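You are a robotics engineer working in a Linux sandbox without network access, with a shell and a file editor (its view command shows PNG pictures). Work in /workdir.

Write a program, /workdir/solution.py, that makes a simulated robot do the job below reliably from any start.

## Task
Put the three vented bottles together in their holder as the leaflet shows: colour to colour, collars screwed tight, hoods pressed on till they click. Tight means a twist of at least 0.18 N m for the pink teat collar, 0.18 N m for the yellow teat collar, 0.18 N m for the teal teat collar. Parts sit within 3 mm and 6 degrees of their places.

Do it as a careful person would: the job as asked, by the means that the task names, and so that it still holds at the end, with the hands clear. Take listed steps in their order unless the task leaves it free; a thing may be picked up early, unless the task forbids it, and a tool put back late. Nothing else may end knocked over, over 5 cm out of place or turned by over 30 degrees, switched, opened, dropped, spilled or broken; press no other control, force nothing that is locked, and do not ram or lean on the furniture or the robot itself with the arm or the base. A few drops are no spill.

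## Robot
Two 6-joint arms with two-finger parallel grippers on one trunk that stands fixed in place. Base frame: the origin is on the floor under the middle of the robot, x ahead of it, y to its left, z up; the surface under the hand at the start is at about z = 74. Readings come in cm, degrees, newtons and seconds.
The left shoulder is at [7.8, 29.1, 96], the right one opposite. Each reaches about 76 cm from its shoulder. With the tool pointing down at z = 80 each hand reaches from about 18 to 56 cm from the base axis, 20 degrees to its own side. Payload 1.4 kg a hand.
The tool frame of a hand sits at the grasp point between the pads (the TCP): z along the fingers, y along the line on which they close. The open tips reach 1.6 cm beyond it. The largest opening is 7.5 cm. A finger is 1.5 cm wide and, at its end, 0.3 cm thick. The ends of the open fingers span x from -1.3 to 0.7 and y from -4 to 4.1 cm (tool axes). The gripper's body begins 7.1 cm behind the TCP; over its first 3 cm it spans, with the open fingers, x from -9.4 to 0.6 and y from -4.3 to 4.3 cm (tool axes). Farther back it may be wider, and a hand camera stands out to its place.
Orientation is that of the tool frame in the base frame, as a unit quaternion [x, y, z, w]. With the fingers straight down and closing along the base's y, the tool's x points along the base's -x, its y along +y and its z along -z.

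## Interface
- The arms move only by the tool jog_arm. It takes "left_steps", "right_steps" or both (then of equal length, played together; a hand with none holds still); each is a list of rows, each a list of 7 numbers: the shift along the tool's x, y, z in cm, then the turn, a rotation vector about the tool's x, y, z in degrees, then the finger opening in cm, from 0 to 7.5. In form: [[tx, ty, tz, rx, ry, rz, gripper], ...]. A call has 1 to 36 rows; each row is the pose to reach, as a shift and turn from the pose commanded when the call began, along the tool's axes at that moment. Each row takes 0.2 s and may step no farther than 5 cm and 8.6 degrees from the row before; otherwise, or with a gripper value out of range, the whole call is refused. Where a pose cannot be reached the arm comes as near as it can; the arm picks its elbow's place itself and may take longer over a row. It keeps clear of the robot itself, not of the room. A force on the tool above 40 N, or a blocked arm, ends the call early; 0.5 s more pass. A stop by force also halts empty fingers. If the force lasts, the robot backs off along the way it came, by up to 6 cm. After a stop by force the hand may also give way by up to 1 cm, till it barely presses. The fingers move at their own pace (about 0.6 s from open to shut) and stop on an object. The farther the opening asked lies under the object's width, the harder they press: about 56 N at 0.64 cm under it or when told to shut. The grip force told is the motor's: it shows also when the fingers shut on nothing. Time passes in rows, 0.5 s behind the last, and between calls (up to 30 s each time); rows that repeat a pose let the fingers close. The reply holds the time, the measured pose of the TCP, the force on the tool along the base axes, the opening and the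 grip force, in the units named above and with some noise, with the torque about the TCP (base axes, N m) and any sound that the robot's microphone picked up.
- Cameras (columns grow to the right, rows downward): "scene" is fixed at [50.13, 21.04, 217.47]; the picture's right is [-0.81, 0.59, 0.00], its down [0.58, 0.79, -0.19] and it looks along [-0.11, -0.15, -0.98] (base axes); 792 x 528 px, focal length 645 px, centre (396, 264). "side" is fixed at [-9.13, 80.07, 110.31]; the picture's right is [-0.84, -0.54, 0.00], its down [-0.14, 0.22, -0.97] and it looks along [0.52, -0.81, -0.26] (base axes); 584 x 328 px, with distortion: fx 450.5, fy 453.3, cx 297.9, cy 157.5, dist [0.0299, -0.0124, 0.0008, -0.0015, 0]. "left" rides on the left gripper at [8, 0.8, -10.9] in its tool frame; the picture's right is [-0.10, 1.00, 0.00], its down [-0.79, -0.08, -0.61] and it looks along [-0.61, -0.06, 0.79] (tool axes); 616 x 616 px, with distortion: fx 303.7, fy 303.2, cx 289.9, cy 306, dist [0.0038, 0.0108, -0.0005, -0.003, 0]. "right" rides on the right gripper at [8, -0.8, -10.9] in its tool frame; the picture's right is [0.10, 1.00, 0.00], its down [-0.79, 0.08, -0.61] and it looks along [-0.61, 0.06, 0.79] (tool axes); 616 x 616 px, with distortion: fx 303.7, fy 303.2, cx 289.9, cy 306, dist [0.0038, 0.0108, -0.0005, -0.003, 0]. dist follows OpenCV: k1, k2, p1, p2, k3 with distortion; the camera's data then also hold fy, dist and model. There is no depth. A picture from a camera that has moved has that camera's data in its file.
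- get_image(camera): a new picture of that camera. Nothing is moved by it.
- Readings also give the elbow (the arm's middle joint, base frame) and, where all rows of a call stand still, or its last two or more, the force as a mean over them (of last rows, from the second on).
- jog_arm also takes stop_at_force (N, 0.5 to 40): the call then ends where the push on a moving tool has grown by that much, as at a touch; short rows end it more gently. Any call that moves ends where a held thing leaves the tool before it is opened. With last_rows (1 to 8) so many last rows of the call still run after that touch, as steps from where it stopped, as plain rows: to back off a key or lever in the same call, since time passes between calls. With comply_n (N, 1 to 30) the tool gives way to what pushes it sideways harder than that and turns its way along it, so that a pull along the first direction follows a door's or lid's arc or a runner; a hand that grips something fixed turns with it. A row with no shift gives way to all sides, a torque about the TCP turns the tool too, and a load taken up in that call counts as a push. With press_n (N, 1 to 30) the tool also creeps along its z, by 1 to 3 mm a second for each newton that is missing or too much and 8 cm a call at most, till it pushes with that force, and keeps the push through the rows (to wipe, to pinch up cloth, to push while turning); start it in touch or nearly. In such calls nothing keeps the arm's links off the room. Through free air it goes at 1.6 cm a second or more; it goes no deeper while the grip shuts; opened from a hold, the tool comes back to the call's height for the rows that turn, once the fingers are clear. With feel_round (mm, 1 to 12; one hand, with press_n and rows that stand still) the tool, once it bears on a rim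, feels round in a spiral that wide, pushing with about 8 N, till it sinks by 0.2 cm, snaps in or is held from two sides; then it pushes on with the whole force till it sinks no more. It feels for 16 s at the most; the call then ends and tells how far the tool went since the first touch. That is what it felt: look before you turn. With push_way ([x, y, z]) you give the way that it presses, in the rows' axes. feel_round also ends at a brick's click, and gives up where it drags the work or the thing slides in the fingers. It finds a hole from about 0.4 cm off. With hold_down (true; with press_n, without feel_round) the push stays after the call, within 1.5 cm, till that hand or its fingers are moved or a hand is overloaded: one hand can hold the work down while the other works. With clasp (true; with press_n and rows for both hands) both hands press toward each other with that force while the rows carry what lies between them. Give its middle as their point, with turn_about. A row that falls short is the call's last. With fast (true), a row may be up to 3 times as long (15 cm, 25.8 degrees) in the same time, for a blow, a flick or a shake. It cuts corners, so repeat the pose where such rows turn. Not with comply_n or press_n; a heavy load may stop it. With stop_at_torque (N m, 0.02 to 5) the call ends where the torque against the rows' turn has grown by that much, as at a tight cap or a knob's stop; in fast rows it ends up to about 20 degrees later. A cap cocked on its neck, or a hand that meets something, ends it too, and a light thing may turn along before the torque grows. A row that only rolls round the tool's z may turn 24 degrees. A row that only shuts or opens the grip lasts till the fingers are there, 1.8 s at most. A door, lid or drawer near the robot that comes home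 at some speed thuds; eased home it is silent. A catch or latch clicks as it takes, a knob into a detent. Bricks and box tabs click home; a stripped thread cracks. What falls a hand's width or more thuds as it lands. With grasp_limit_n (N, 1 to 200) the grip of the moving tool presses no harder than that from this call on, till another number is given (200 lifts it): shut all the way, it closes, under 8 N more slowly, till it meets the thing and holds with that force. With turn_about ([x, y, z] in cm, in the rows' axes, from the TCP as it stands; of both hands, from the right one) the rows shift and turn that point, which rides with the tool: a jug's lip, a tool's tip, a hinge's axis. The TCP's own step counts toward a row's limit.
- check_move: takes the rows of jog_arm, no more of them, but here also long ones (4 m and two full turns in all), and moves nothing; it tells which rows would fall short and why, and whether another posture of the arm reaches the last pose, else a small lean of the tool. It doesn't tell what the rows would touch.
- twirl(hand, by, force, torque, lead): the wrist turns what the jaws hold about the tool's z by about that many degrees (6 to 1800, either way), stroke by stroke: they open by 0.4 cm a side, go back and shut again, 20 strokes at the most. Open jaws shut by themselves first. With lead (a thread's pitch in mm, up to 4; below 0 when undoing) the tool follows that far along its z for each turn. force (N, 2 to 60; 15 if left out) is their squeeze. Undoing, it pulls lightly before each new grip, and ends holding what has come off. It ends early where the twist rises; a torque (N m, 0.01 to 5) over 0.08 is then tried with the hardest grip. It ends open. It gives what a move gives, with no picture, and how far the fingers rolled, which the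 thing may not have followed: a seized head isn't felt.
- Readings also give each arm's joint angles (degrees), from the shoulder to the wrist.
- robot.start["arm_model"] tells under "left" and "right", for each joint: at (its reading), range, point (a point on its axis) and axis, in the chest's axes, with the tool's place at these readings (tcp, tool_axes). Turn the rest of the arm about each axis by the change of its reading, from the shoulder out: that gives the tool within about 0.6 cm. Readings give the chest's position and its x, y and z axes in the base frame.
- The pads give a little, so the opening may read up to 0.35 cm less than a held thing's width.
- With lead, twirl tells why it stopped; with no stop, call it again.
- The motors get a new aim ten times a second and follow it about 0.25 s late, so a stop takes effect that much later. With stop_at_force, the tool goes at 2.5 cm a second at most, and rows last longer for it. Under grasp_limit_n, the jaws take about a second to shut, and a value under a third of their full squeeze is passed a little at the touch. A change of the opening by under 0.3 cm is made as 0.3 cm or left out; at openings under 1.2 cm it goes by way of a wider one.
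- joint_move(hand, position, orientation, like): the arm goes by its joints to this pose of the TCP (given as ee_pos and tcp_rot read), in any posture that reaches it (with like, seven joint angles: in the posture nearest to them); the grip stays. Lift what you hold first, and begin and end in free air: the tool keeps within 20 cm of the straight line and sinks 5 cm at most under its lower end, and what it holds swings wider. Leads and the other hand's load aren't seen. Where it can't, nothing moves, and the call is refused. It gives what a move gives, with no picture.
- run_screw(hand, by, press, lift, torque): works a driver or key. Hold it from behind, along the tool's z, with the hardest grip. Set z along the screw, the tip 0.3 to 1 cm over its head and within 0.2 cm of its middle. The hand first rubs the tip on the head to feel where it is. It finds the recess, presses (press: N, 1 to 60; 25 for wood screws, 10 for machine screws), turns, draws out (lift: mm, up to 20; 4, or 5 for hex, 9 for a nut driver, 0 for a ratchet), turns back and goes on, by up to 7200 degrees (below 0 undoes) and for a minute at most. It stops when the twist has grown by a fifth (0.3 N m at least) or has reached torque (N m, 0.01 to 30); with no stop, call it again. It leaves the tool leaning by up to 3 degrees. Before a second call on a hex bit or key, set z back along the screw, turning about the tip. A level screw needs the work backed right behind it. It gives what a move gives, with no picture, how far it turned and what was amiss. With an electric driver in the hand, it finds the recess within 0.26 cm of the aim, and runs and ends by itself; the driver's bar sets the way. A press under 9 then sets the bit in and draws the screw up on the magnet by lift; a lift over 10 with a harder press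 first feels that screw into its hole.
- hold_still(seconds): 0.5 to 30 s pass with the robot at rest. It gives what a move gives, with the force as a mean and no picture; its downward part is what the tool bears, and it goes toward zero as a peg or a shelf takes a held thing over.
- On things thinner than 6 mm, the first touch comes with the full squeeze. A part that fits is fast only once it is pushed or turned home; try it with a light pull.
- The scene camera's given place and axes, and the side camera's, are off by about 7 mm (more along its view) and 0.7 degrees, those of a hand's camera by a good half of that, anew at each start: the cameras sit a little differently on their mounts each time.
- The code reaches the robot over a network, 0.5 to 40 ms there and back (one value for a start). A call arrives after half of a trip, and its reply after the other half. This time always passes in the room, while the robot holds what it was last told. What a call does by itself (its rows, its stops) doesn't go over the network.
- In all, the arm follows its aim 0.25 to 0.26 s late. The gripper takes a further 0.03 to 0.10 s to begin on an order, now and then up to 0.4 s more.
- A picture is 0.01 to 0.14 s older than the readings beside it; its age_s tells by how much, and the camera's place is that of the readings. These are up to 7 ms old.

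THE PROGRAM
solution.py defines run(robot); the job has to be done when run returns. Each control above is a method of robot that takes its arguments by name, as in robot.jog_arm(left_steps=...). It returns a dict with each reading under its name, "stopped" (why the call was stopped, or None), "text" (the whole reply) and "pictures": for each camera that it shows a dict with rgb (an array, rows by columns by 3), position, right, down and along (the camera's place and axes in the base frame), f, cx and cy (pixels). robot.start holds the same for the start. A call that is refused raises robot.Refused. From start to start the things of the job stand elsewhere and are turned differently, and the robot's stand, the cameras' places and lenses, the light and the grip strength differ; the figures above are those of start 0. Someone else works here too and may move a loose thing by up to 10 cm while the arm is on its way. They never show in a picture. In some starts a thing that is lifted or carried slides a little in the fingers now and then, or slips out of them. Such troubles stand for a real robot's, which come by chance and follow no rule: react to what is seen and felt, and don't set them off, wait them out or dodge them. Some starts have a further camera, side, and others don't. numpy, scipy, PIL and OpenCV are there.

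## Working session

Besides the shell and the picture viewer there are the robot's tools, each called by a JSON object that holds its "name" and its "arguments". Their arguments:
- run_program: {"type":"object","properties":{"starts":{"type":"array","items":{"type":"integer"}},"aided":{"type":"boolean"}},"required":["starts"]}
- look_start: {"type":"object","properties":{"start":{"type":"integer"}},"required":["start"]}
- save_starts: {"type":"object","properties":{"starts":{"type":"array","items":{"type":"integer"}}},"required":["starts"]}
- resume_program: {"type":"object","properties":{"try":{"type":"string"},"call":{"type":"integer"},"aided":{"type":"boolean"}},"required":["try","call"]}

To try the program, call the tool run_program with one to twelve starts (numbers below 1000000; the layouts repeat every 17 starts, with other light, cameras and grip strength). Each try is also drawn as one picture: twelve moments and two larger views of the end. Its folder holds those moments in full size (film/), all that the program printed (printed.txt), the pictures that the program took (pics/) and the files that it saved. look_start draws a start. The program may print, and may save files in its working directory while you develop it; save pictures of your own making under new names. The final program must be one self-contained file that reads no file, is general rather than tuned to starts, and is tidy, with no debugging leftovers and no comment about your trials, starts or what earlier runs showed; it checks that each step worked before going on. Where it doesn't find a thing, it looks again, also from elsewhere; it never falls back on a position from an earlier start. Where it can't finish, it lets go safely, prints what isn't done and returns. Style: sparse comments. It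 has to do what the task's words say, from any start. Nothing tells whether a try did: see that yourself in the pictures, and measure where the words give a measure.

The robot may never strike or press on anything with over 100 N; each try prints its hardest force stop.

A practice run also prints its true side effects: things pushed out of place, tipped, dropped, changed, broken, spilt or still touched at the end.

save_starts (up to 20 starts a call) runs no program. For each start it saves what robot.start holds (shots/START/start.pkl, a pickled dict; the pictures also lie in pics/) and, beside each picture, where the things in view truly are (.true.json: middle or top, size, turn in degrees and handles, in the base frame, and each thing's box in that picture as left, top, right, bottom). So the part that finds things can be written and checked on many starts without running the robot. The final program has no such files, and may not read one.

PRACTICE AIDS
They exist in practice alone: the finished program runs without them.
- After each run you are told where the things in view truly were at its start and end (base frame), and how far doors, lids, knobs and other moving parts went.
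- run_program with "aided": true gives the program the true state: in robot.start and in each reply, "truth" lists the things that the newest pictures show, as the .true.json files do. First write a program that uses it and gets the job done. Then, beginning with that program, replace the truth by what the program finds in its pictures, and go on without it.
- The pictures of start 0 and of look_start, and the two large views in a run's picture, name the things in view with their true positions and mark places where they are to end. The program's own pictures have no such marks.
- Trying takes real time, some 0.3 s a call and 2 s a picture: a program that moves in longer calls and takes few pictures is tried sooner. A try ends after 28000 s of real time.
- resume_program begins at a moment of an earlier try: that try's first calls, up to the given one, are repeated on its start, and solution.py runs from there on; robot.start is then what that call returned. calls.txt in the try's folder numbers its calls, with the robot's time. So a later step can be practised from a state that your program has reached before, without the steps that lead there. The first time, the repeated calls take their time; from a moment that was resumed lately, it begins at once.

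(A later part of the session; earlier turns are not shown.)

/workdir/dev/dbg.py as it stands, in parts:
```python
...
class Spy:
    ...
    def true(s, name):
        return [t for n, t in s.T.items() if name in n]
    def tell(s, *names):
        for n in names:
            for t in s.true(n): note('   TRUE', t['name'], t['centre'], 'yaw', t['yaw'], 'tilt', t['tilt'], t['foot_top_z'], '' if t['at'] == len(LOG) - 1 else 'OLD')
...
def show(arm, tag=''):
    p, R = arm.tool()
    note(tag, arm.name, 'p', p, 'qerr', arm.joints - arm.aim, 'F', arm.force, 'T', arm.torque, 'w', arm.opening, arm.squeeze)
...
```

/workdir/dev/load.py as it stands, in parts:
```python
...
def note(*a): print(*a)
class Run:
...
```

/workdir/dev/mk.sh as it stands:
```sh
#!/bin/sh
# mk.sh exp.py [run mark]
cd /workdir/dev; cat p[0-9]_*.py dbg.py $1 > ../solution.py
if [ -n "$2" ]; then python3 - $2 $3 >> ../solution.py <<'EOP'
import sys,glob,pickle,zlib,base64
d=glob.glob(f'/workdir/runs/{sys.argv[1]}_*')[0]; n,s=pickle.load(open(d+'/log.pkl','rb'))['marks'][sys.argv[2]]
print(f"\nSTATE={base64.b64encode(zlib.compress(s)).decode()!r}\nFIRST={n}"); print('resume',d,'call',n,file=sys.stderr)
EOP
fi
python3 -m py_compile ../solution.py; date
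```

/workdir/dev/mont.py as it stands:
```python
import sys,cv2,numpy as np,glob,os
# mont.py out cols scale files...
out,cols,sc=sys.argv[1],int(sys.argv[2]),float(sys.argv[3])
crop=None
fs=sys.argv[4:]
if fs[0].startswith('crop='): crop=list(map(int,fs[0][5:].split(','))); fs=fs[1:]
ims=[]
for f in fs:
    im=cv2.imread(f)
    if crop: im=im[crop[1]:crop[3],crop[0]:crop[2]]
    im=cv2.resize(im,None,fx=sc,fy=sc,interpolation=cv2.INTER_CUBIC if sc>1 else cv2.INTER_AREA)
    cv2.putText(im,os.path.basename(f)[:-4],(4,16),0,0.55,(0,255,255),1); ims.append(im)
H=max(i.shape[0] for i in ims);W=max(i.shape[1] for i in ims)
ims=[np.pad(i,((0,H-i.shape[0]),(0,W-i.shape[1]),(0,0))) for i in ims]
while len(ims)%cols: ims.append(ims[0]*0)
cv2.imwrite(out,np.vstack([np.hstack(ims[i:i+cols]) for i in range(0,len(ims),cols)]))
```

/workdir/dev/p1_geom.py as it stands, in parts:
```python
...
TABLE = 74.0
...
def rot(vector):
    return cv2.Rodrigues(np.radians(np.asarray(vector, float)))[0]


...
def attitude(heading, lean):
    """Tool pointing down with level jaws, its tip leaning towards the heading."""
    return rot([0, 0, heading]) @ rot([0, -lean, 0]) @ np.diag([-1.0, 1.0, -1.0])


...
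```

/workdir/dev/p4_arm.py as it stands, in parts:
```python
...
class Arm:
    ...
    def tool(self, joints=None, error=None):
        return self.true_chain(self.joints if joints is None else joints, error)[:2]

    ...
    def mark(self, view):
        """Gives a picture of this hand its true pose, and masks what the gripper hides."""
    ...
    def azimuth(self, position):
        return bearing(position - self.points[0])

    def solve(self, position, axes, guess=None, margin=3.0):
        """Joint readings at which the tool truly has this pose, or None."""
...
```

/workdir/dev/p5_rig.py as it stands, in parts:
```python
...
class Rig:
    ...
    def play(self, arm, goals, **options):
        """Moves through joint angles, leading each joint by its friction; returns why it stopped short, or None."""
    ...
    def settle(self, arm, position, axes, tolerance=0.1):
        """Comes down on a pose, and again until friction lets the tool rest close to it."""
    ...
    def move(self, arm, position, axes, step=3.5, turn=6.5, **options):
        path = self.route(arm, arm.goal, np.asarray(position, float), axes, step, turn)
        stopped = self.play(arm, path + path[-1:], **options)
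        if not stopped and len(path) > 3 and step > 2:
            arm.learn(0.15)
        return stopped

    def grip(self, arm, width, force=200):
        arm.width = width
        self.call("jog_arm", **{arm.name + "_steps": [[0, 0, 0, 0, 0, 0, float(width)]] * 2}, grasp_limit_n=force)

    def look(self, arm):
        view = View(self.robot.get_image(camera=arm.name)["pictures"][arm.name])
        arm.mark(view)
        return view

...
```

{"name": "resume_program", "arguments": {"try": "runs/009_start0", "call": 122, "aided": true}}

```text
start 0: the program ran to its end; ended at 250 s after 62 calls; force stops 0; side effects: vb collar yellow is still touched; picture: runs/010_start0/film.png
truly, at the start (base frame, cm): bottle holder middle [43.8, 3.2, 75.8], turned -118.0 degrees; pink vented bottle middle [38.4, 27.5, 79.2], turned -104.0 degrees; vent tube middle [47.6, 40.5, 80.2], turned -91.0 degrees; yellow vented bottle middle [26.8, 21.9, 79.2], turned -70.0 degrees; vent tube middle [47.6, 35.0, 80.2], turned -91.0 degrees; teal vented bottle middle [25.9, 36.5, 79.2], turned -63.0 degrees; vent tube middle [47.5, 29.5, 80.2], turned -91.0 degrees; pink teat collar middle [22.6, -25.9, 76.6], turned -4.0 degrees; pink bottle hood middle [42.6, -14.4, 76.3], turned -16.0 degrees; yellow teat collar middle [31.8, -15.1, 76.6], turned 30.0 degrees; yellow bottle hood middle [50.1, -35.3, 76.3], turned -37.0 degrees; teal teat collar middle [31.9, -26.9, 76.6], turned -22.0 degrees; teal bottle hood middle [52.9, -21.4, 76.3], turned 18.0 degrees; drying stand middle [47.6, 35.0, 78.8], turned -91.0 degrees; leaflet middle [68.9, 6.5, 87.3], turned -86.0 degrees
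truly, at the end (base frame, cm): bottle holder middle [43.8, 3.2, 75.8], turned -118.0 degrees; pink vented bottle middle [47.7, 10.3, 80.3], turned -126.0 degrees; vent tube middle [47.6, 40.6, 80.2], turned -91.0 degrees; yellow vented bottle middle [43.9, 3.3, 80.3], turned -85.0 degrees; vent tube middle [44.0, 3.3, 82.0], turned -133.0 degrees; teal vented bottle middle [25.9, 36.5, 79.2], turned -63.0 degrees; vent tube middle [47.8, 10.3, 82.0], turned -113.0 degrees; pink teat collar middle [22.6, -25.9, 76.6], turned -4.0 degrees; pink bottle hood middle [42.6, -14.4, 76.3], turned -16.0 degrees; yellow teat collar middle [31.8, -15.1, 92.7], turned 30.0 degrees; yellow bottle hood middle [50.1, -35.3, 76.3], turned -37.0 degrees; teal teat collar middle [31.9, -26.9, 76.6], turned -22.0 degrees; teal bottle hood middle [52.9, -21.4, 76.3], turned 18.0 degrees; drying stand middle [47.5, 35.1, 78.8], turned -91.0 degrees; leaflet middle [68.9, 6.5, 87.3], turned -86.0 degrees
-133.0, 'tilt': 1, 'foot_top_z': [85.9, 96.1]}]
[163] z5 None left p [43.54  3.53 92.66] qerr [-0.03 -0.96 -0.22  0.39 -0.11 -0.18] F [-0.1  1.2  1.7] T [0.   0.02 0.01] w 1.66 12.9
[164] z2 None left p [43.59  3.51 89.63] qerr [-0.05 -0.75 -0.46  0.5  -0.13 -0.11] F [1.2 0.8 1.6] T [-0.02  0.06 -0.01] w 1.66 12.6
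[165] z1 None left p [43.65  3.53 88.56] qerr [-0.16 -0.65 -0.46  0.41 -0.23 -0.12] F [ 1.  -0.8  1.2] T [ 0.02  0.04 -0.01] w 1.66 12.7
[166] z0.5 None left p [43.56  3.54 88.03] qerr [-0.06 -0.71 -0.34  0.45 -0.14 -0.12] F [ 0.5 -0.6  0.1] T [ 0.03  0.07 -0.01] w 1.66 12.2
[167] z0 None left p [43.59  3.53 87.55] qerr [-0.08 -0.69 -0.39  0.45 -0.13 -0.13] F [0.5 0.  1.5] T [0.03 0.03 0.03] w 1.66 12.4
[168] z-0.4 None left p [43.73  3.37 87.41] qerr [-0.07 -0.83 -0.65  0.34 -0.24 -0.13] F [ 1.  -0.4  2.1] T [ 0.05  0.03 -0.01] w 1.66 12.1
[169] z-0.8 None left p [43.78  3.34 87.34] qerr [-0.07 -1.15 -0.91  0.68 -0.25 -0.14] F [ 1.1 -0.3  6.4] T [0.15 0.09 0.01] w 1.66 12.1
[172] [{'name': 'vent tube', 'centre': [47.6, 40.6, 80.2], 'size': [3.4, 3.4, 10.1], 'yaw': -91.0, 'tilt': 0, 'foot_top_z': [75.2, 85.3]}, {'name': 'vent tube', 'centre': [44.0, 3.3, 82.0], 'size': [3.4, 3.4, 10.1], 'yaw': -133.0, 'tilt': 0, 'foot_top_z': [77.0, 87.1]}, {'name': 'vent tube', 'centre': [47.8, 10.3, 82.0], 'size': [3.4, 3.4, 10.1], 'yaw': -113.0, 'tilt': 0, 'foot_top_z': [77.0, 87.1]}]
[172]    TRUE yellow vented bottle [43.9, 3.3, 80.3] yaw -85.0 tilt 0 [75.1, 85.5] 
[175] MARK vents
[181] down right p [ 31.6  -15.32  75.82] qerr [-0.14 -0.32 -0.46  0.51 -0.41 -0.33] F [ 0.3 -1.1  1.2] T [0.03 0.05 0.05] w 7.5 0.1
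[182] grip right p [ 31.54 -15.43  75.61] qerr [-0.11 -0.08 -0.1  -0.13 -0.13 -0.23] F [-0.4 -1.3  0.3] T [ 0.07 -0.01  0.02] w 4.33 21.1
[184]    TRUE yellow teat collar [31.8, -15.1, 92.7] yaw 30.0 tilt 0 [90.1, 95.3] 
[184] [ 31.9  -15.18  92.68]
Traceback (most recent call last):
  File "solution.py", line 701, in run
    try: experiment(rig, spy)
         ~~~~~~~~~~^^^^^^^^^^
  File "solution.py", line 729, in experiment
    g.move(R,h+[0,0,5],ax); g.settle(R,h+[0,0,2],ax); g.look(R); spy.tell(col+' teat',col+' vented')
    ~~~~~~^^^^^^^^^^^^^^^^
  File "solution.py", line 511, in move
    path = self.route(arm, arm.goal, np.asarray(position, float), axes, step, turn)
  File "solution.py", line 490, in route
    raise Trouble(f"the {arm.name} hand cannot reach {np.round(position)}")
<run_path>.Trouble: the right hand cannot reach [44.  3. 92.]
```

```bash
cd /workdir; cut -c1-330 runs/010_start0/printed.txt | head -36
```

```text
[130] down left p [47.04 29.52 85.78] qerr [-0.13 -0.81 -0.16  0.41 -0.42 -0.3 ] F [-0.8  1.4  1.3] T [-0.02  0.04 -0.06] w 3.23 0.1
[131] grip left p [47.1  29.5  85.72] qerr [-0.11 -0.8   0.06 -0.08 -0.43 -0.2 ] F [-2.8  0.5  0.9] T [ 0.04 -0.09 -0.02] w 1.66 11.3
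[133] lift left p [47.04 29.46 96.3 ] qerr [ 0.01  0.59  1.11 -0.68 -0.27  0.09] F [ 0.2  0.1 -1.9] T [ 0.02 -0.08 -0.05] w 1.66 10.6
[134] [{'name': 'vent tube', 'centre': [47.2, 29.6, 90.8], 'size': [3.4, 3.4, 10.1], 'yaw': -91.0, 'tilt': 1, 'foot_top_z': [85.7, 95.9]}]
[138] [47.7  10.4  86.64] [{'name': 'vent tube', 'centre': [47.5, 10.7, 91.0], 'size': [3.4, 3.4, 10.1], 'yaw': -116.0, 'tilt': 1, 'foot_top_z': [85.9, 96.0]}]
[139] z5 None left p [47.28 10.49 92.56] qerr [-0.02 -0.3  -1.06  1.15 -0.18  0.03] F [-0.8  0.7  1.4] T [-0.03  0.07  0.01] w 1.66 10.7
[140] z2 None left p [47.29 10.43 89.62] qerr [ 0.04 -0.58 -0.72  0.74 -0.19  0.01] F [ 0.7 -0.2  1.9] T [ 0.02  0.05 -0.01] w 1.66 10.8
[141] z1 None left p [47.28 10.43 88.64] qerr [ 0.03 -0.68 -0.6   0.67 -0.2   0.1 ] F [0.4 0.2 1.2] T [-0.02  0.04  0.  ] w 1.66 11.3
[142] z0.5 None left p [47.24 10.47 88.05] qerr [ 0.02 -0.67 -0.43  0.57 -0.2   0.09] F [ 0.9 -0.3  1.7] T [ 0.    0.05 -0.01] w 1.66 10.8
[143] z0 None left p [47.3  10.48 87.66] qerr [-0.03 -0.77 -0.49  0.57 -0.18  0.08] F [-0.7 -0.4  1.1] T [-0.01  0.07  0.  ] w 1.66 10.6
[144] z-0.4 None left p [47.4  10.44 87.51] qerr [-0.05 -0.97 -0.7   0.67 -0.21  0.09] F [ 2.8 -0.9  2.8] T [0.03 0.08 0.  ] w 1.66 10.9
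[145] z-0.8 None left p [47.45 10.43 87.39] qerr [-0.07 -1.19 -1.02  1.07 -0.21  0.08] F [-0.6  0.8  3.7] T [0.06 0.08 0.03] w 1.66 10.8
[148] [{'name': 'vent tube', 'centre': [47.6, 40.6, 80.2], 'size': [3.4, 3.4, 10.1], 'yaw': -91.0, 'tilt': 0, 'foot_top_z': [75.2, 85.3]}, {'name': 'vent tube', 'centre': [47.5, 35.1, 80.2], 'size': [3.4, 3.4, 10.1], 'yaw': -91.0, 'tilt': 0, 'foot_top_z': [75.2, 85.3]}, {'name': 'vent tube', 'centre': [47.7, 10.4, 82.0], 'size':
[148]    TRUE pink vented bottle [47.7, 10.3, 80.3] yaw -126.0 tilt 0 [75.1, 85.5] 
[155] down left p [47.29 34.95 85.71] qerr [-0.06 -0.36 -0.7   0.69 -0.21 -0.28] F [ 0.  -0.1  1.6] T [-0.01  0.07 -0.05] w 3.17 0.1
[156] grip left p [47.37 34.97 85.64] qerr [-0.01 -0.38 -0.37  0.02 -0.03 -0.18] F [1.5 0.1 3.6] T [0.  0.1 0. ] w 1.66 11.7
[158] lift left p [47.14 34.98 96.5 ] qerr [-0.05  0.79  0.73 -0.45 -0.01 -0.13] F [ 0.8 -0.8 -1.5] T [ 0.01 -0.05  0.03] w 1.66 11.7
[159] [{'name': 'vent tube', 'centre': [47.1, 35.1, 91.0], 'size': [3.4, 3.4, 10.1], 'yaw': -91.0, 'tilt': 0, 'foot_top_z': [86.0, 96.1]}]
[162] [43.9   3.3  86.64] [{'name': 'vent tube', 'centre': [43.6, 3.6, 91.0], 'size': [3.4, 3.4, 10.1], 'yaw': -133.0, 'tilt': 1, 'foot_top_z': [85.9, 96.1]}]
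[163] z5 None left p [43.54  3.53 92.66] qerr [-0.03 -0.96 -0.22  0.39 -0.11 -0.18] F [-0.1  1.2  1.7] T [0.   0.02 0.01] w 1.66 12.9
[164] z2 None left p [43.59  3.51 89.63] qerr [-0.05 -0.75 -0.46  0.5  -0.13 -0.11] F [1.2 0.8 1.6] T [-0.02  0.06 -0.01] w 1.66 12.6
[165] z1 None left p [43.65  3.53 88.56] qerr [-0.16 -0.65 -0.46  0.41 -0.23 -0.12] F [ 1.  -0.8  1.2] T [ 0.02  0.04 -0.01] w 1.66 12.7
[166] z0.5 None left p [43.56  3.54 88.03] qerr [-0.06 -0.71 -0.34  0.45 -0.14 -0.12] F [ 0.5 -0.6  0.1] T [ 0.03  0.07 -0.01] w 1.66 12.2
[167] z0 None left p [43.59  3.53 87.55] qerr [-0.08 -0.69 -0.39  0.45 -0.13 -0.13] F [0.5 0.  1.5] T [0.03 0.03 0.03] w 1.66 12.4
[168] z-0.4 None left p [43.73  3.37 87.41] qerr [-0.07 -0.83 -0.65  0.34 -0.24 -0.13] F [ 1.  -0.4  2.1] T [ 0.05  0.03 -0.01] w 1.66 12.1
[169] z-0.8 None left p [43.78  3.34 87.34] qerr [-0.07 -1.15 -0.91  0.68 -0.25 -0.14] F [ 1.1 -0.3  6.4] T [0.15 0.09 0.01] w 1.66 12.1
[172] [{'name': 'vent tube', 'centre': [47.6, 40.6, 80.2], 'size': [3.4, 3.4, 10.1], 'yaw': -91.0, 'tilt': 0, 'foot_top_z': [75.2, 85.3]}, {'name': 'vent tube', 'centre': [44.0, 3.3, 82.0], 'size': [3.4, 3.4, 10.1], 'yaw': -133.0, 'tilt': 0, 'foot_top_z': [77.0, 87.1]}, {'name': 'vent tube', 'centre': [47.8, 10.3, 82.0], 'size':
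[172]    TRUE yellow vented bottle [43.9, 3.3, 80.3] yaw -85.0 tilt 0 [75.1, 85.5] 
[175] MARK vents
[181] down right p [ 31.6  -15.32  75.82] qerr [-0.14 -0.32 -0.46  0.51 -0.41 -0.33] F [ 0.3 -1.1  1.2] T [0.03 0.05 0.05] w 7.5 0.1
[182] grip right p [ 31.54 -15.43  75.61] qerr [-0.11 -0.08 -0.1  -0.13 -0.13 -0.23] F [-0.4 -1.3  0.3] T [ 0.07 -0.01  0.02] w 4.33 21.1
[184]    TRUE yellow teat collar [31.8, -15.1, 92.7] yaw 30.0 tilt 0 [90.1, 95.3] 
[184] [ 31.9  -15.18  92.68]
Traceback (most recent call last):
  File "solution.py", line 701, in run
    try: experiment(rig, spy)
```

```bash
cd /workdir/dev; cat > t2.py <<'EOF'
exec(open('load.py').read())
r=Run('010'); R=r.arms['right']
for z in (85.8,91):
  print('z',z)
  for rad in (42,46,50,54,58,61):
    out=[]
    for lean in (0,10,20,30,40,50):
        c=np.r_[R.points[0][:2]+rad*rot([0,0,40])[:2,0],z]; ok=[]
        for off in range(-120,121,5):
            ax=attitude(40+off,lean)
            if R.solve(c-ax[:,2],ax) is not None: ok.append(off)
        runs=np.split(ok,np.where(np.diff(ok)>5)[0]+1) if ok else []
        out.append(f"{lean}:"+','.join(f'{a[0]}..{a[-1]}' for a in runs))
    print(rad,' | '.join(out))
EOF
python3 t2.py
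```

```text
z 85.8
42 0:-120..120 | 10:-115..115 | 20:-110..110 | 30:-105..105 | 40:-95..95 | 50:-90..90
46 0:-115..115 | 10:-115..115 | 20:-110..110 | 30:-100..100 | 40:-95..95 | 50:-90..90
50 0:-115..-85,85..115 | 10:-110..110 | 20:-90..90 | 30:-85..85 | 40:-85..85 | 50:-80..80
54 0: | 10: | 20:-45..45 | 30:-65..65 | 40:-70..70 | 50:-75..75
58 0: | 10: | 20: | 30:-40..40 | 40:-55..55 | 50:-60..60
61 0: | 10: | 20: | 30: | 40:-40..40 | 50:-55..55
z 91
42 0:-120..120 | 10:-115..115 | 20:-110..110 | 30:-100..100 | 40:-90..90 | 50:-85..85
46 0:-115..-70,70..115 | 10:-115..115 | 20:-95..95 | 30:-90..90 | 40:-85..85 | 50:-80..80
50 0: | 10: | 20:-70..70 | 30:-75..75 | 40:-75..75 | 50:-75..75
54 0: | 10: | 20: | 30:-55..55 | 40:-65..65 | 50:-70..70
58 0: | 10: | 20: | 30:-15..15 | 40:-45..45 | 50:-55..55
61 0: | 10: | 20: | 30: | 40:-30..30 | 50:-45..45
```

```bash
cd /workdir/dev; cat > e8.py <<'EOF'
def experiment(g, spy):
    L,R=g.left,g.right
    col='yellow'; lean=25
    spy.get_image(camera='scene')
    c=np.r_[spy.true(col+' teat')[0]['centre'][:2],TABLE+.95]; ax=attitude(R.azimuth(c)+30,lean); b=c-ax[:,2]
    g.move(R,[*b[:2],92],ax); g.settle(R,b+[0,0,5],ax); g.move(R,b,ax,step=1); show(R,'down')
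    g.grip(R,0,25); show(R,'grip'); g.move(R,[*b[:2],92],ax); g.look(R); spy.tell(col+' teat'); note(R.tool()[0]+R.tool()[1][:,2]+[0,0,2.6-.95])
    t=np.r_[spy.true(col+' vented')[0]['centre'][:2],85.5+.95]; ax=attitude(R.azimuth(t)+45,lean); h=t-ax[:,2]
    g.move(R,h+[0,0,5],ax); g.settle(R,h+[0,0,2],ax); g.look(R); spy.tell(col+' teat',col+' vented')
    spy.mark('over')
    for z in (1,.4,0,-.4,-.8,-1.2,-1.6):
        st=g.move(R,h+[0,0,z],ax,step=.5); show(R,f'z{z} {st}')
    g.look(R); spy.tell(col+' teat',col+' vented')
    spy.mark('on')
    for k in range(1,7):
        ax=attitude(R.azimuth(t)+45-15*k,lean); g.move(R,t-ax[:,2]-[0,0,1.6],ax,turn=5); show(R,f'turn{k}')
        if k%2==0: g.look(R); spy.tell(col+' teat',col+' vented','holder')
    spy.mark('turned')
EOF
./mk.sh e8.py 010 vents
```

```text
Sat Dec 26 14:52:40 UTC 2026resume /workdir/runs/010_start0 call 175
```

{"name": "resume_program", "arguments": {"try": "runs/010_start0", "call": 175, "aided": true}}

```text
start 0: the program ran to its end; ended at 283 s after 36 calls; force stops 0; side effects: vb collar yellow is still touched; picture: runs/011_start0/film.png
truly, at the start (base frame, cm): bottle holder middle [43.8, 3.2, 75.8], turned -118.0 degrees; pink vented bottle middle [38.4, 27.5, 79.2], turned -104.0 degrees; vent tube middle [47.6, 40.5, 80.2], turned -91.0 degrees; yellow vented bottle middle [26.8, 21.9, 79.2], turned -70.0 degrees; vent tube middle [47.6, 35.0, 80.2], turned -91.0 degrees; teal vented bottle middle [25.9, 36.5, 79.2], turned -63.0 degrees; vent tube middle [47.5, 29.5, 80.2], turned -91.0 degrees; pink teat collar middle [22.6, -25.9, 76.6], turned -4.0 degrees; pink bottle hood middle [42.6, -14.4, 76.3], turned -16.0 degrees; yellow teat collar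 middle [31.8, -15.1, 76.6], turned 30.0 degrees; yellow bottle hood middle [50.1, -35.3, 76.3], turned -37.0 degrees; teal teat collar middle [31.9, -26.9, 76.6], turned -22.0 degrees; teal bottle hood middle [52.9, -21.4, 76.3], turned 18.0 degrees; drying stand middle [47.6, 35.0, 78.8], turned -91.0 degrees; leaflet middle [68.9, 6.5, 87.3], turned -86.0 degrees
truly, at the end (base frame, cm): bottle holder middle [43.8, 3.2, 75.8], turned -118.0 degrees; pink vented bottle middle [47.7, 10.3, 80.3], turned -126.0 degrees; vent tube middle [47.6, 40.6, 80.2], turned -91.0 degrees; yellow vented bottle middle [43.9, 3.3, 80.3], turned -97.0 degrees; vent tube middle [43.9, 3.3, 82.1], turned -145.0 degrees; teal vented bottle middle [25.9, 36.5, 79.2], turned -63.0 degrees; vent tube middle [47.8, 10.3, 82.0], turned -113.0 degrees; pink teat collar middle [22.6, -25.9, 76.6], turned -4.0 degrees; pink bottle hood middle [42.6, -14.4, 76.3], turned -16.0 degrees; yellow teat collar middle [43.9, 3.3, 87.4], turned -34.0 degrees; yellow bottle hood middle [50.1, -35.3, 76.3], turned -37.0 degrees; teal teat collar middle [31.9, -26.9, 76.6], turned -22.0 degrees; teal bottle hood middle [52.9, -21.4, 76.3], turned 18.0 degrees; leaflet middle [68.9, 6.5, 87.3], turned -86.0 degrees; drying stand middle [47.5, 35.1, 78.8], turned -91.0 degrees
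.26 -0.68 -0.76  0.79 -0.66 -0.44] F [-0.9 -0.8  1.9] T [-0.02  0.08  0.04] w 4.39 22.1
[197] z0 None right p [43.96  3.06 88.26] qerr [-0.26 -0.75 -0.95  0.97 -0.67 -0.43] F [-1.2 -0.7  1.6] T [0.01 0.04 0.  ] w 4.39 21.6
[198] z-0.4 None right p [43.98  3.04 87.74] qerr [-0.28 -0.69 -0.81  0.82 -0.63 -0.35] F [-0.3  0.1  2.3] T [0.03 0.03 0.06] w 4.39 21.6
[199] z-0.8 None right p [44.03  3.12 87.67] qerr [-0.26 -0.81 -1.3   1.17 -0.64 -0.36] F [0.9 0.9 5. ] T [-0.01  0.02  0.04] w 4.39 21.8
[200] z-1.2 None right p [44.06  3.25 87.65] qerr [-0.21 -1.02 -1.74  1.43 -0.76 -0.16] F [4.5 3.5 4.8] T [-0.03 -0.04  0.04] w 4.39 22.0
[201] z-1.6 None right p [44.16  3.37 87.59] qerr [-0.24 -1.18 -2.14  1.57 -0.96 -0.17] F [1.9 1.2 7.2] T [0.02 0.01 0.05] w 4.39 22.3
[202]    TRUE yellow teat collar [44.2, 3.3, 88.2] yaw 56.0 tilt 2 [85.5, 90.9] 
[202]    TRUE yellow vented bottle [44.0, 3.4, 80.3] yaw -86.0 tilt 2 [75.0, 85.6] 
[202] MARK on
[203] turn1 right p [43.89  3.28 86.87] qerr [-0.3  -0.83 -1.17  1.01 -1.23 -0.34] F [3.7 1.2 6.9] T [-0.01 -0.02  0.09] w 4.39 21.9
[204] turn2 right p [43.84  3.31 86.84] qerr [-0.2  -0.79 -1.46  1.25 -0.9  -0.6 ] F [2.6 2.1 5.1] T [0.   0.08 0.04] w 4.39 22.2
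[205]    TRUE yellow teat collar [44.0, 3.4, 87.5] yaw 26.0 tilt 1 [84.9, 90.1] 
[205]    TRUE yellow vented bottle [43.9, 3.4, 80.3] yaw -90.0 tilt 1 [75.1, 85.5] 
[205]    TRUE bottle holder [43.8, 3.2, 75.8] yaw -118.0 tilt 0 [74.0, 77.7] 
[206] turn3 right p [43.83  3.27 86.82] qerr [-0.25 -1.28 -0.65  0.51 -0.71 -0.84] F [2.7 1.  6.1] T [-0.05  0.03  0.06] w 4.39 22.0
[207] turn4 right p [43.8   3.28 86.82] qerr [-0.25 -1.74  0.79 -0.95 -0.44 -0.95] F [-3.2 -3.   2.1] T [0.01 0.02 0.07] w 4.39 21.5
[208]    TRUE yellow teat collar [43.9, 3.3, 87.4] yaw -4.0 tilt 0 [84.8, 90.1] 
[208]    TRUE yellow vented bottle [43.9, 3.4, 80.3] yaw -96.0 tilt 0 [75.1, 85.5] 
[208]    TRUE bottle holder [43.8, 3.2, 75.8] yaw -118.0 tilt 0 [74.0, 77.7] 
[209] turn5 right p [43.82  3.27 86.79] qerr [-0.27 -1.24 -0.12 -0.11 -0.02 -0.93] F [-3.5 -4.3  1.2] T [-0.04 -0.06  0.04] w 4.39 21.9
[210] turn6 right p [43.78  3.24 86.82] qerr [-0.29 -1.79  0.58 -0.5   0.26 -1.1 ] F [-2.5 -4.4  2.4] T [ 0.   -0.03  0.08] w 4.39 22.5
[211]    TRUE yellow teat collar [43.9, 3.3, 87.4] yaw -34.0 tilt 1 [84.8, 90.1] 
[211]    TRUE yellow vented bottle [43.9, 3.3, 80.3] yaw -97.0 tilt 0 [75.1, 85.5] 
[211]    TRUE bottle holder [43.8, 3.2, 75.8] yaw -118.0 tilt 0 [74.0, 77.7] 
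[211] MARK turned
```

```bash
cd /workdir; cut -c1-330 runs/011_start0/printed.txt | head -12; ls runs/011_start0/pics/*.png
```

```text
[183] down right p [ 31.6  -15.39  75.87] qerr [-0.19 -0.47 -0.31  0.55 -0.51 -0.27] F [ 1.  -0.6  1.7] T [0.01 0.04 0.01] w 7.5 0.0
[184] grip right p [ 31.58 -15.4   75.87] qerr [-0.19 -0.45 -0.34  0.62 -0.5  -0.28] F [ 0.7 -1.4  1.3] T [0.   0.02 0.06] w 4.39 21.3
[186]    TRUE yellow teat collar [31.7, -15.4, 92.6] yaw 30.0 tilt 0 [90.0, 95.2] 
[186] [ 31.83 -15.27  92.88]
[194]    TRUE yellow teat collar [43.6, 2.6, 89.6] yaw 56.0 tilt 1 [86.9, 92.2] 
[194]    TRUE yellow vented bottle [43.9, 3.3, 80.3] yaw -85.0 tilt 0 [75.1, 85.5] 
[194] MARK over
[195] z1 None right p [44.01  3.03 89.08] qerr [-0.3  -0.49 -1.04  0.86 -0.64 -0.43] F [-0.3 -0.3  0. ] T [0.   0.01 0.02] w 4.39 22.2
[196] z0.4 None right p [43.95  3.05 88.51] qerr [-0.26 -0.68 -0.76  0.79 -0.66 -0.44] F [-0.9 -0.8  1.9] T [-0.02  0.08  0.04] w 4.39 22.1
[197] z0 None right p [43.96  3.06 88.26] qerr [-0.26 -0.75 -0.95  0.97 -0.67 -0.43] F [-1.2 -0.7  1.6] T [0.01 0.04 0.  ] w 4.39 21.6
[198] z-0.4 None right p [43.98  3.04 87.74] qerr [-0.28 -0.69 -0.81  0.82 -0.63 -0.35] F [-0.3  0.1  2.3] T [0.03 0.03 0.06] w 4.39 21.6
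[199] z-0.8 None right p [44.03  3.12 87.67] qerr [-0.26 -0.81 -1.3   1.17 -0.64 -0.36] F [0.9 0.9 5. ] T [-0.01  0.02  0.04] w 4.39 21.8
runs/011_start0/pics/208_scene.png
runs/011_start0/pics/219_right.png
runs/011_start0/pics/228_right.png
runs/011_start0/pics/236_right.png
runs/011_start0/pics/240_right.png
runs/011_start0/pics/243_right.png
runs/011_start0/pics/246_right.png
```

```bash
cd /workdir/dev; cat > t2.py <<'EOF'
exec(open('load.py').read())
r=Run('011'); R=r.arms['right']
for i,(name,kw,rep,st) in enumerate(r.log[:-1]):
    if name!='jog_arm' or i<6: continue
    nx=r.log[i+1][3]['right']; R.error=nx['error']
    print(i+176,len(kw['right_steps']),'aim',R.tool(nx['aim'])[0],'meas',R.tool(nx['joints'])[0],nx['joints'],nx['joints']-nx['aim'])
import zlib
for k,(n,s) in r.L['marks'].items():
    d=pickle.loads(s)['right'][3]; print(k,d['friction'],d['sag'],d['drag'],R.tool(d['goal'])[0])
EOF
python3 t2.py | cut -c1-190; cd ..; python3 dev/mont.py view/a.png 3 1.5 crop=130,100,450,450 runs/011_start0/pics/{219,228,236}_right.png
```

```text
182 6 aim [ 31.47 -15.49  80.52] meas [ 31.57 -15.49  80.82] [ 24.9   14.64 131.87  19.11  75.9  -34.  ] [-0.28 -0.49 -0.14  0.42 -0.47 -0.45]
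183 8 aim [ 31.43 -15.5   75.55] meas [ 31.6  -15.39  75.87] [ 25.12  24.06 134.41   7.02  75.88 -33.69] [-0.19 -0.47 -0.31  0.55 -0.51 -0.27]
184 2 aim [ 31.43 -15.5   75.55] meas [ 31.58 -15.4   75.87] [ 25.12  24.09 134.38   7.09  75.89 -33.7 ] [-0.19 -0.45 -0.34  0.62 -0.5  -0.28]
185 7 aim [ 31.79 -15.57  92.62] meas [ 31.62 -15.64  92.13] [ 24.38   1.7  117.52  46.62  75.91 -34.3 ] [-0.02  0.55  0.4  -0.19 -0.03  0.31]
187 10 aim [43.61  3.12 92.16] meas [43.52  2.6  91.26] [ 36.74  59.61  30.07  82.53  71.18 -48.59] [-0.26  2.   -2.05  2.08  0.42  0.19]
188 6 aim [43.93  3.09 89.87] meas [43.99  2.97 90.38] [ 36.74  53.34  44.55  70.57  71.09 -48.5 ] [-0.31 -0.62  0.12  0.21 -0.61 -0.65]
189 6 aim [43.89  3.06 89.57] meas [43.64  2.77 89.34] [ 36.89  54.07  45.29  70.61  71.4  -48.1 ] [-0.18 -0.3   0.98  0.14 -0.34 -0.32]
190 6 aim [43.95  3.08 89.52] meas [43.96  2.97 89.72] [ 36.79  54.27  44.19  70.7   71.2  -48.3 ] [-0.23 -0.32  0.19  0.15 -0.46 -0.44]
191 6 aim [43.92  3.05 89.39] meas [44.2   2.96 90.18] [ 36.57  54.3   43.19  71.19  70.98 -48.6 ] [-0.44 -0.43 -0.83  0.59 -0.68 -0.74]
192 6 aim [43.8   3.03 89.14] meas [43.9   2.99 89.73] [ 36.88  54.56  43.59  71.21  71.31 -48.2 ] [-0.22 -0.22 -0.83  0.75 -0.44 -0.46]
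193 6 aim [43.79  2.98 89.01] meas [43.71  2.72 89.09] [ 36.71  54.27  45.5   70.33  71.09 -48.3 ] [-0.34 -0.53  0.82  0.02 -0.61 -0.51]
195 4 aim [43.83  3.03 88.14] meas [44.01  3.03 89.08] [ 36.79  54.13  45.95  68.88  71.1  -48.2 ] [-0.3  -0.49 -1.04  0.86 -0.64 -0.43]
196 3 aim [43.83  3.02 87.54] meas [43.95  3.05 88.51] [ 36.85  53.89  47.69  67.4   71.08 -48.2 ] [-0.26 -0.68 -0.76  0.79 -0.66 -0.44]
197 3 aim [43.83  3.02 87.14] meas [43.96  3.06 88.26] [ 36.85  53.82  48.42  66.68  71.08 -48.19] [-0.26 -0.75 -0.95  0.97 -0.67 -0.43]
198 3 aim [43.82  3.02 86.74] meas [43.98  3.04 87.74] [ 36.84  53.9   49.43  65.63  71.12 -48.1 ] [-0.28 -0.69 -0.81  0.82 -0.63 -0.35]
199 3 aim [43.82  3.02 86.33] meas [44.03  3.12 87.67] [ 36.86  53.83  49.76  65.1   71.11 -48.1 ] [-0.26 -0.81 -1.3   1.17 -0.64 -0.36]
200 3 aim [43.82  3.02 85.92] meas [44.06  3.25 87.65] [ 36.92  53.7   50.11  64.51  70.99 -47.9 ] [-0.21 -1.02 -1.74  1.43 -0.76 -0.16]
201 3 aim [43.81  3.01 85.51] meas [44.16  3.37 87.59] [ 36.9   53.63  50.47  63.81  70.8  -47.9 ] [-0.24 -1.18 -2.14  1.57 -0.96 -0.17]
203 5 aim [43.71  3.05 85.55] meas [43.89  3.28 86.87] [ 37.59  50.32  58.51  55.4   75.7  -32.5 ] [-0.3  -0.83 -1.17  1.01 -1.23 -0.34]
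204 5 aim [43.61  3.06 85.46] meas [43.84  3.31 86.84] [ 38.62  48.34  62.39  50.82  82.29 -17.8 ] [-0.2  -0.79 -1.46  1.25 -0.9  -0.6 ]
206 5 aim [43.52  3.1  85.37] meas [43.83  3.27 86.82] [39.58 47.13 64.81 48.2  89.21 -3.4 ] [-0.25 -1.28 -0.65  0.51 -0.71 -0.84]
207 5 aim [43.47  3.2  85.6 ] meas [43.8   3.28 86.82] [40.6  47.29 64.49 48.79 96.2  11.1 ] [-0.25 -1.74  0.79 -0.95 -0.44 -0.95]
209 5 aim [43.42  3.3  85.61] meas [43.82  3.27 86.79] [ 41.53  49.52  60.11  53.8  102.89  26.  ] [-0.27 -1.24 -0.12 -0.11 -0.02 -0.93]
210 5 aim [43.37  3.39 85.46] meas [43.78  3.24 86.82] [ 42.3   52.27  54.62  60.44 108.5   41.19] [-0.29 -1.79  0.58 -0.5   0.26 -1.1 ]
over [0.28 0.05 0.23 0.32 0.49 0.47] [ 0.02  0.27 -0.19 -0.    0.06  0.05] [ 1. -1.  1. -1.  1.  1.] [43.87  2.88 89.36]
on [0.28 0.05 0.23 0.32 0.49 0.47] [ 0.02  0.27 -0.19 -0.    0.06  0.05] [ 1.   -0.17  1.   -1.    1.    1.  ] [43.87  2.88 85.76]
turned [0.27 0.21 0.42 0.48 0.42 0.59] [ 0.01  0.5  -0.04 -0.07  0.01  0.14] [ 1.  1. -1.  1.  1.  1.] [43.48  3.33 85.76]
```

View /workdir/view/a.png

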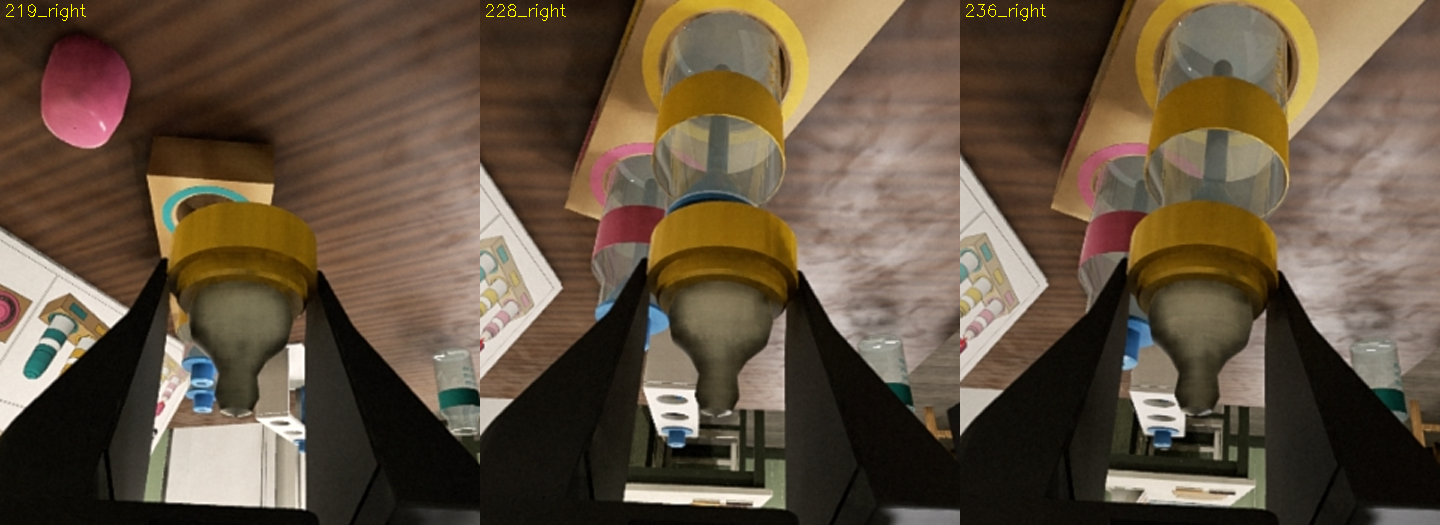

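```bash
cd /workdir/dev; cat > e9.py <<'EOF'
def experiment(g, spy):
    L,R=g.left,g.right
    R.friction=np.array([0.22,0.74,0.58,0.48,0.44,0.47]); R.sag=np.zeros(6)
    col='yellow'; lean=25
    t=np.r_[43.9,3.3,0]; az=R.azimuth(t)
    p,ax=R.tool(); z=(p+ax[:,2])[2]; note('pinch z',z)
    def pose(off,dz): 
        ax=attitude(az+off,lean); return np.r_[t[:2],z+dz]-ax[:,2],ax
    def arc(a,b,dz,step=5):
        q=R.goal; G=[]
        for off in np.linspace(a,b,int(abs(b-a)/step)+1): q=R.solve(*pose(off,dz),q); G.append(q)
        return g.play(R,G+G[-1:])
    for s in range(7):
        g.move(R,*pose(-45,0),step=1); g.grip(R,5.8); arc(-45,45,0,7.5); show(R,'back'); g.grip(R,0); show(R,'grip')
        for k in range(3):
            arc(45-30*k,15-30*k,-1.2); show(R,f's{s}k{k}')
        spy.get_image(camera='right'); spy.tell(col+' teat',col+' vented','holder')
        spy.mark(f's{s}')
EOF
./mk.sh e9.py 011 turned
```

```text
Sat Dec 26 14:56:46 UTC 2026resume /workdir/runs/011_start0 call 211
```

{"name": "resume_program", "arguments": {"try": "runs/011_start0", "call": 211, "aided": true}}

```text
start 0: the program ran to its end; ended at 376 s after 56 calls; force stops 0; side effects: vb collar yellow is still touched; picture: runs/012_start0/film.png
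truly, at the start (base frame, cm): bottle holder middle [43.8, 3.2, 75.8], turned -118.0 degrees; pink vented bottle middle [38.4, 27.5, 79.2], turned -104.0 degrees; vent tube middle [47.6, 40.5, 80.2], turned -91.0 degrees; yellow vented bottle middle [26.8, 21.9, 79.2], turned -70.0 degrees; vent tube middle [47.6, 35.0, 80.2], turned -91.0 degrees; teal vented bottle middle [25.9, 36.5, 79.2], turned -63.0 degrees; vent tube middle [47.5, 29.5, 80.2], turned -91.0 degrees; pink teat collar middle [22.6, -25.9, 76.6], turned -4.0 degrees; pink bottle hood middle [42.6, -14.4, 76.3], turned -16.0 degrees; yellow teat collar middle [31.8, -15.1, 76.6], turned 30.0 degrees; yellow bottle hood middle [50.1, -35.3, 76.3], turned -37.0 degrees; teal teat collar middle [31.9, -26.9, 76.6], turned -22.0 degrees; teal bottle hood middle [52.9, -21.4, 76.3], turned 18.0 degrees; drying stand middle [47.6, 35.0, 78.8], turned -91.0 degrees; leaflet middle [68.9, 6.5, 87.3], turned -86.0 degrees
truly, at the end (base frame, cm): bottle holder middle [43.8, 3.2, 75.8], turned -118.0 degrees; pink vented bottle middle [47.7, 10.3, 80.3], turned -126.0 degrees; vent tube middle [47.6, 40.6, 80.2], turned -91.0 degrees; yellow vented bottle middle [44.0, 3.3, 80.3], turned 137.0 degrees; vent tube middle [44.1, 3.1, 82.0], turned 90.0 degrees; teal vented bottle middle [25.9, 36.5, 79.2], turned -63.0 degrees; vent tube middle [47.8, 10.3, 82.0], turned -113.0 degrees; pink teat collar middle [22.6, -25.9, 76.6], turned -4.0 degrees; pink bottle hood middle [42.6, -14.4, 76.3], turned -16.0 degrees; yellow teat collar middle [44.2, 3.1, 86.9], turned 56.0 degrees; yellow bottle hood middle [50.1, -35.3, 76.3], turned -37.0 degrees; teal teat collar middle [31.9, -26.9, 76.6], turned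 -22.0 degrees; teal bottle hood middle [52.9, -21.4, 76.3], turned 18.0 degrees; leaflet middle [68.9, 6.5, 87.3], turned -86.0 degrees; drying stand middle [47.5, 35.1, 78.8], turned -91.0 degrees
p [43.74  3.1  86.83] qerr [-0.19 -0.06 -1.71  1.77 -0.57 -0.68] F [3.2 1.9 3.7] T [-0.07  0.04  0.06] w 4.37 55.6
[249] s4k1 right p [43.69  3.16 86.79] qerr [-0.17 -1.34 -0.62  0.83 -0.1  -0.86] F [-1.1 -1.1  2.9] T [-0.1   0.03  0.12] w 4.37 55.8
[250] s4k2 right p [43.67  3.24 86.75] qerr [-0.22 -1.14 -1.11  1.23  0.17 -1.01] F [-3.7 -4.1  2.6] T [-0.03  0.    0.04] w 4.37 56.3
[251]    TRUE yellow teat collar [43.9, 3.2, 87.0] yaw -125.0 tilt 0 [84.4, 89.6] 
[251]    TRUE yellow vented bottle [43.9, 3.3, 80.3] yaw -148.0 tilt 0 [75.1, 85.5] 
[251]    TRUE bottle holder [43.8, 3.2, 75.8] yaw -118.0 tilt 0 [74.0, 77.7] 
[251] MARK s4
[254] back right p [43.94  2.95 87.02] qerr [ 0.26 -0.91  0.51 -0.6   0.55  0.63] F [-6.7 -4.5 -0.6] T [ 0.01 -0.05 -0.01] w 5.78 0.0
[255] grip right p [43.94  2.95 87.02] qerr [ 0.27 -0.86  0.4  -0.49  0.54  0.54] F [-2.7 -1.5  1.4] T [ 0.01 -0.02  0.  ] w 4.37 56.0
[256] s5k0 right p [43.73  3.11 86.95] qerr [-0.16 -0.4  -1.33  1.47 -0.48 -0.48] F [2.6 1.9 4.7] T [-0.11  0.09  0.08] w 4.37 55.8
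[257] s5k1 right p [43.73  3.14 86.89] qerr [-0.24 -1.72 -0.09  0.31 -0.21 -1.06] F [-4.4 -4.4  3.6] T [-0.05 -0.02  0.05] w 4.37 56.4
[258] s5k2 right p [43.74  3.22 86.91] qerr [-0.2  -1.5  -0.72  0.8   0.36 -1.5 ] F [-3.7 -4.4  1.2] T [-0.03  0.01  0.1 ] w 4.37 56.0
[259]    TRUE yellow teat collar [44.0, 3.2, 86.9] yaw 146.0 tilt 1 [84.3, 89.6] 
[259]    TRUE yellow vented bottle [43.9, 3.3, 80.3] yaw -166.0 tilt 1 [75.1, 85.6] 
[259]    TRUE bottle holder [43.8, 3.2, 75.8] yaw -118.0 tilt 0 [74.0, 77.7] 
[259] MARK s5
[262] back right p [44.07  3.   87.12] qerr [ 0.2  -0.41 -0.62  0.06  0.44  0.53] F [-0.7 -0.1  0.1] T [-0.03 -0.06 -0.05] w 5.78 0.0
[263] grip right p [44.07  2.99 87.11] qerr [ 0.19 -0.47 -0.51  0.01  0.44  0.34] F [0.1 0.4 1. ] T [-0.02 -0.06 -0.03] w 4.37 56.2
[264] s6k0 right p [43.86  3.16 87.06] qerr [-0.23 -0.51 -1.29  1.16 -0.59 -0.58] F [2.6 2.3 1.8] T [-0.01  0.04  0.09] w 4.37 55.8
[265] s6k1 right p [43.86  3.19 86.99] qerr [-0.18 -1.55 -0.57  0.49  0.2  -0.86] F [-4.3 -4.3  3.2] T [ 0.01 -0.06  0.08] w 4.37 55.7
[266] s6k2 right p [43.83  3.14 86.98] qerr [-0.24 -1.46 -0.91  0.94  0.67 -1.41] F [-3.8 -3.9  4.1] T [-0.04 -0.03  0.05] w 4.37 55.9
[267]    TRUE yellow teat collar [44.2, 3.1, 86.9] yaw 56.0 tilt 2 [84.2, 89.5] 
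[267]    TRUE yellow vented bottle [44.0, 3.3, 80.3] yaw 137.0 tilt 2 [75.0, 85.6] 
[267]    TRUE bottle holder [43.8, 3.2, 75.8] yaw -118.0 tilt 0 [74.0, 77.7] 
[267] MARK s6
```

```bash
cd /workdir; cut -c1-200 runs/012_start0/printed.txt | head -42
```

```text
[211] pinch z 85.92
[214] back right p [43.84  2.84 86.82] qerr [ 0.24 -1.02  1.11 -0.8   0.52  0.44] F [-3.4 -2.  -1. ] T [-0.05 -0.07 -0.02] w 5.8 0.0
[215] grip right p [43.93  2.88 86.83] qerr [ 0.23 -0.34 -0.21  0.08  0.53  0.24] F [-4.4 -2.9  1.2] T [ 0.   -0.07 -0.01] w 4.38 56.2
[216] s0k0 right p [43.64  2.95 86.7 ] qerr [-0.23 -0.29 -1.08  1.57 -0.49 -0.58] F [2.5 1.8 4.2] T [-0.1   0.06  0.07] w 4.38 56.0
[217] s0k1 right p [43.53  3.09 86.7 ] qerr [-0.2  -1.61  0.02  0.61 -0.39 -1.07] F [-4.9 -3.5  2.6] T [-0.02  0.02  0.08] w 4.38 55.4
[218] s0k2 right p [43.52  3.21 86.67] qerr [-0.22 -1.71  0.12  0.45 -0.14 -1.21] F [-4.2 -4.4  2.6] T [-0.03  0.06  0.  ] w 4.38 56.3
[219]    TRUE yellow teat collar [43.9, 3.2, 87.3] yaw -124.0 tilt 1 [84.7, 90.0] 
[219]    TRUE yellow vented bottle [43.9, 3.3, 80.3] yaw -105.0 tilt 0 [75.1, 85.5] 
[219]    TRUE bottle holder [43.8, 3.2, 75.8] yaw -118.0 tilt 0 [74.0, 77.7] 
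[219] MARK s0
[222] back right p [43.87  2.92 86.96] qerr [ 0.31 -0.45 -0.29  0.22  0.63  0.54] F [-1.4 -1.4  0. ] T [-0.05 -0.06 -0.05] w 5.78 0.1
[223] grip right p [43.88  2.94 86.89] qerr [ 0.33 -0.55  0.07 -0.13  0.62  0.43] F [-2.1 -0.8  1.1] T [-0.01 -0.07  0.  ] w 4.37 55.8
[224] s1k0 right p [43.69  2.98 86.77] qerr [-0.19 -0.38 -1.03  1.41 -0.4  -0.78] F [1.9 1.2 3.9] T [-0.03  0.12  0.07] w 4.37 55.9
[225] s1k1 right p [43.7   3.06 86.77] qerr [-0.27 -1.59 -0.11  0.47 -0.1  -0.86] F [ 0.1 -0.3  3.9] T [-0.08  0.07  0.02] w 4.37 56.2
[226] s1k2 right p [43.64  3.15 86.75] qerr [-0.29 -1.86  0.27  0.22  0.06 -1.2 ] F [-3.4 -3.7  3.3] T [-0.02  0.03  0.07] w 4.37 56.2
[227]    TRUE yellow teat collar [43.9, 3.2, 87.3] yaw 146.0 tilt 1 [84.6, 89.9] 
[227]    TRUE yellow vented bottle [44.0, 3.2, 80.3] yaw -117.0 tilt 1 [75.1, 85.6] 
[227]    TRUE bottle holder [43.8, 3.2, 75.8] yaw -118.0 tilt 0 [74.0, 77.7] 
[227] MARK s1
[230] back right p [44.06  2.99 86.99] qerr [ 0.17 -0.23 -0.69  0.12  0.35  0.34] F [-2.6 -2.1  0.8] T [-0.02  0.03 -0.07] w 5.78 0.0
[231] grip right p [44.09  2.93 86.99] qerr [ 0.08 -0.27 -0.61  0.12  0.24  0.14] F [0.8 1.2 1.1] T [-0.05 -0.07 -0.03] w 4.38 56.0
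[232] s2k0 right p [43.85  3.12 86.9 ] qerr [-0.19 -0.05 -1.87  1.7  -0.4  -0.58] F [3.3 2.  3.7] T [-0.08  0.06  0.06] w 4.38 56.1
[233] s2k1 right p [43.76  3.09 86.83] qerr [-0.19 -1.59 -0.18  0.4   0.21 -0.87] F [-6.9 -6.7  2.6] T [ 0.   -0.03  0.14] w 4.38 55.8
[234] s2k2 right p [43.71  3.15 86.82] qerr [-0.23 -1.52 -0.49  0.74  0.37 -1.41] F [-5.7 -6.8  1.7] T [-0.03  0.    0.09] w 4.38 56.0
[235]    TRUE yellow teat collar [43.9, 3.1, 87.2] yaw 56.0 tilt 1 [84.5, 89.8] 
[235]    TRUE yellow vented bottle [43.9, 3.3, 80.3] yaw -126.0 tilt 1 [75.1, 85.6] 
[235]    TRUE bottle holder [43.8, 3.2, 75.8] yaw -118.0 tilt 0 [74.0, 77.7] 
[235] MARK s2
[238] back right p [43.82  2.85 86.94] qerr [ 0.24 -0.94  0.69 -0.41  0.52  0.74] F [-4.3 -1.7 -0.1] T [-0.03 -0.03 -0.02] w 5.78 0.1
[239] grip right p [43.83  2.85 86.89] qerr [ 0.25 -0.75  0.41 -0.18  0.52  0.34] F [-5.2 -2.6  0.2] T [ 0.   -0.05  0.05] w 4.37 56.0
[240] s3k0 right p [43.56  2.99 86.81] qerr [-0.24 -0.72 -0.5   1.16 -0.79 -0.48] F [3.7 2.2 3.7] T [-0.09  0.18  0.09] w 4.37 56.1
[241] s3k1 right p [43.63  3.08 86.77] qerr [-0.27 -1.61 -0.1   0.59 -0.3  -0.66] F [-1.9 -3.3  3.6] T [0.02 0.11 0.04] w 4.37 56.3
[242] s3k2 right p [43.55  3.23 86.75] qerr [-0.21 -2.14  0.8  -0.16 -0.04 -1.01] F [-6.9 -6.2  0.3] T [0.02 0.01 0.09] w 4.37 56.3
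[243]    TRUE yellow teat collar [43.9, 3.3, 87.1] yaw -34.0 tilt 0 [84.5, 89.7] 
[243]    TRUE yellow vented bottle [43.9, 3.3, 80.3] yaw -142.0 tilt 0 [75.1, 85.5] 
[243]    TRUE bottle holder [43.8, 3.2, 75.8] yaw -118.0 tilt 0 [74.0, 77.7] 
[243] MARK s3
[246] back right p [43.97  2.91 86.95] qerr [ 0.14 -0.31 -0.49  0.19  0.32  0.54] F [1.4 0.6 1.4] T [-0.04 -0.01 -0.06] w 5.78 0.1
[247] grip right p [43.99  2.91 86.93] qerr [ 0.14 -0.22 -0.61  0.28  0.32  0.33] F [-3.4 -1.5  0.7] T [ 0.   -0.03 -0.02] w 4.37 55.9
[248] s4k0 right p [43.74  3.1  86.83] qerr [-0.19 -0.06 -1.71  1.77 -0.57 -0.68] F [3.2 1.9 3.7] T [-0.07  0.04  0.06] w 4.37 55.6
[249] s4k1 right p [43.69  3.16 86.79] qerr [-0.17 -1.34 -0.62  0.83 -0.1  -0.86] F [-1.1 -1.1  2.9] T [-0.1   0.03  0.12] w 4.37 55.8
[250] s4k2 right p [43.67  3.24 86.75] qerr [-0.22 -1.14 -1.11  1.23  0.17 -1.01] F [-3.7 -4.1  2.6] T [-0.03  0.    0.04] w 4.37 56.3
```

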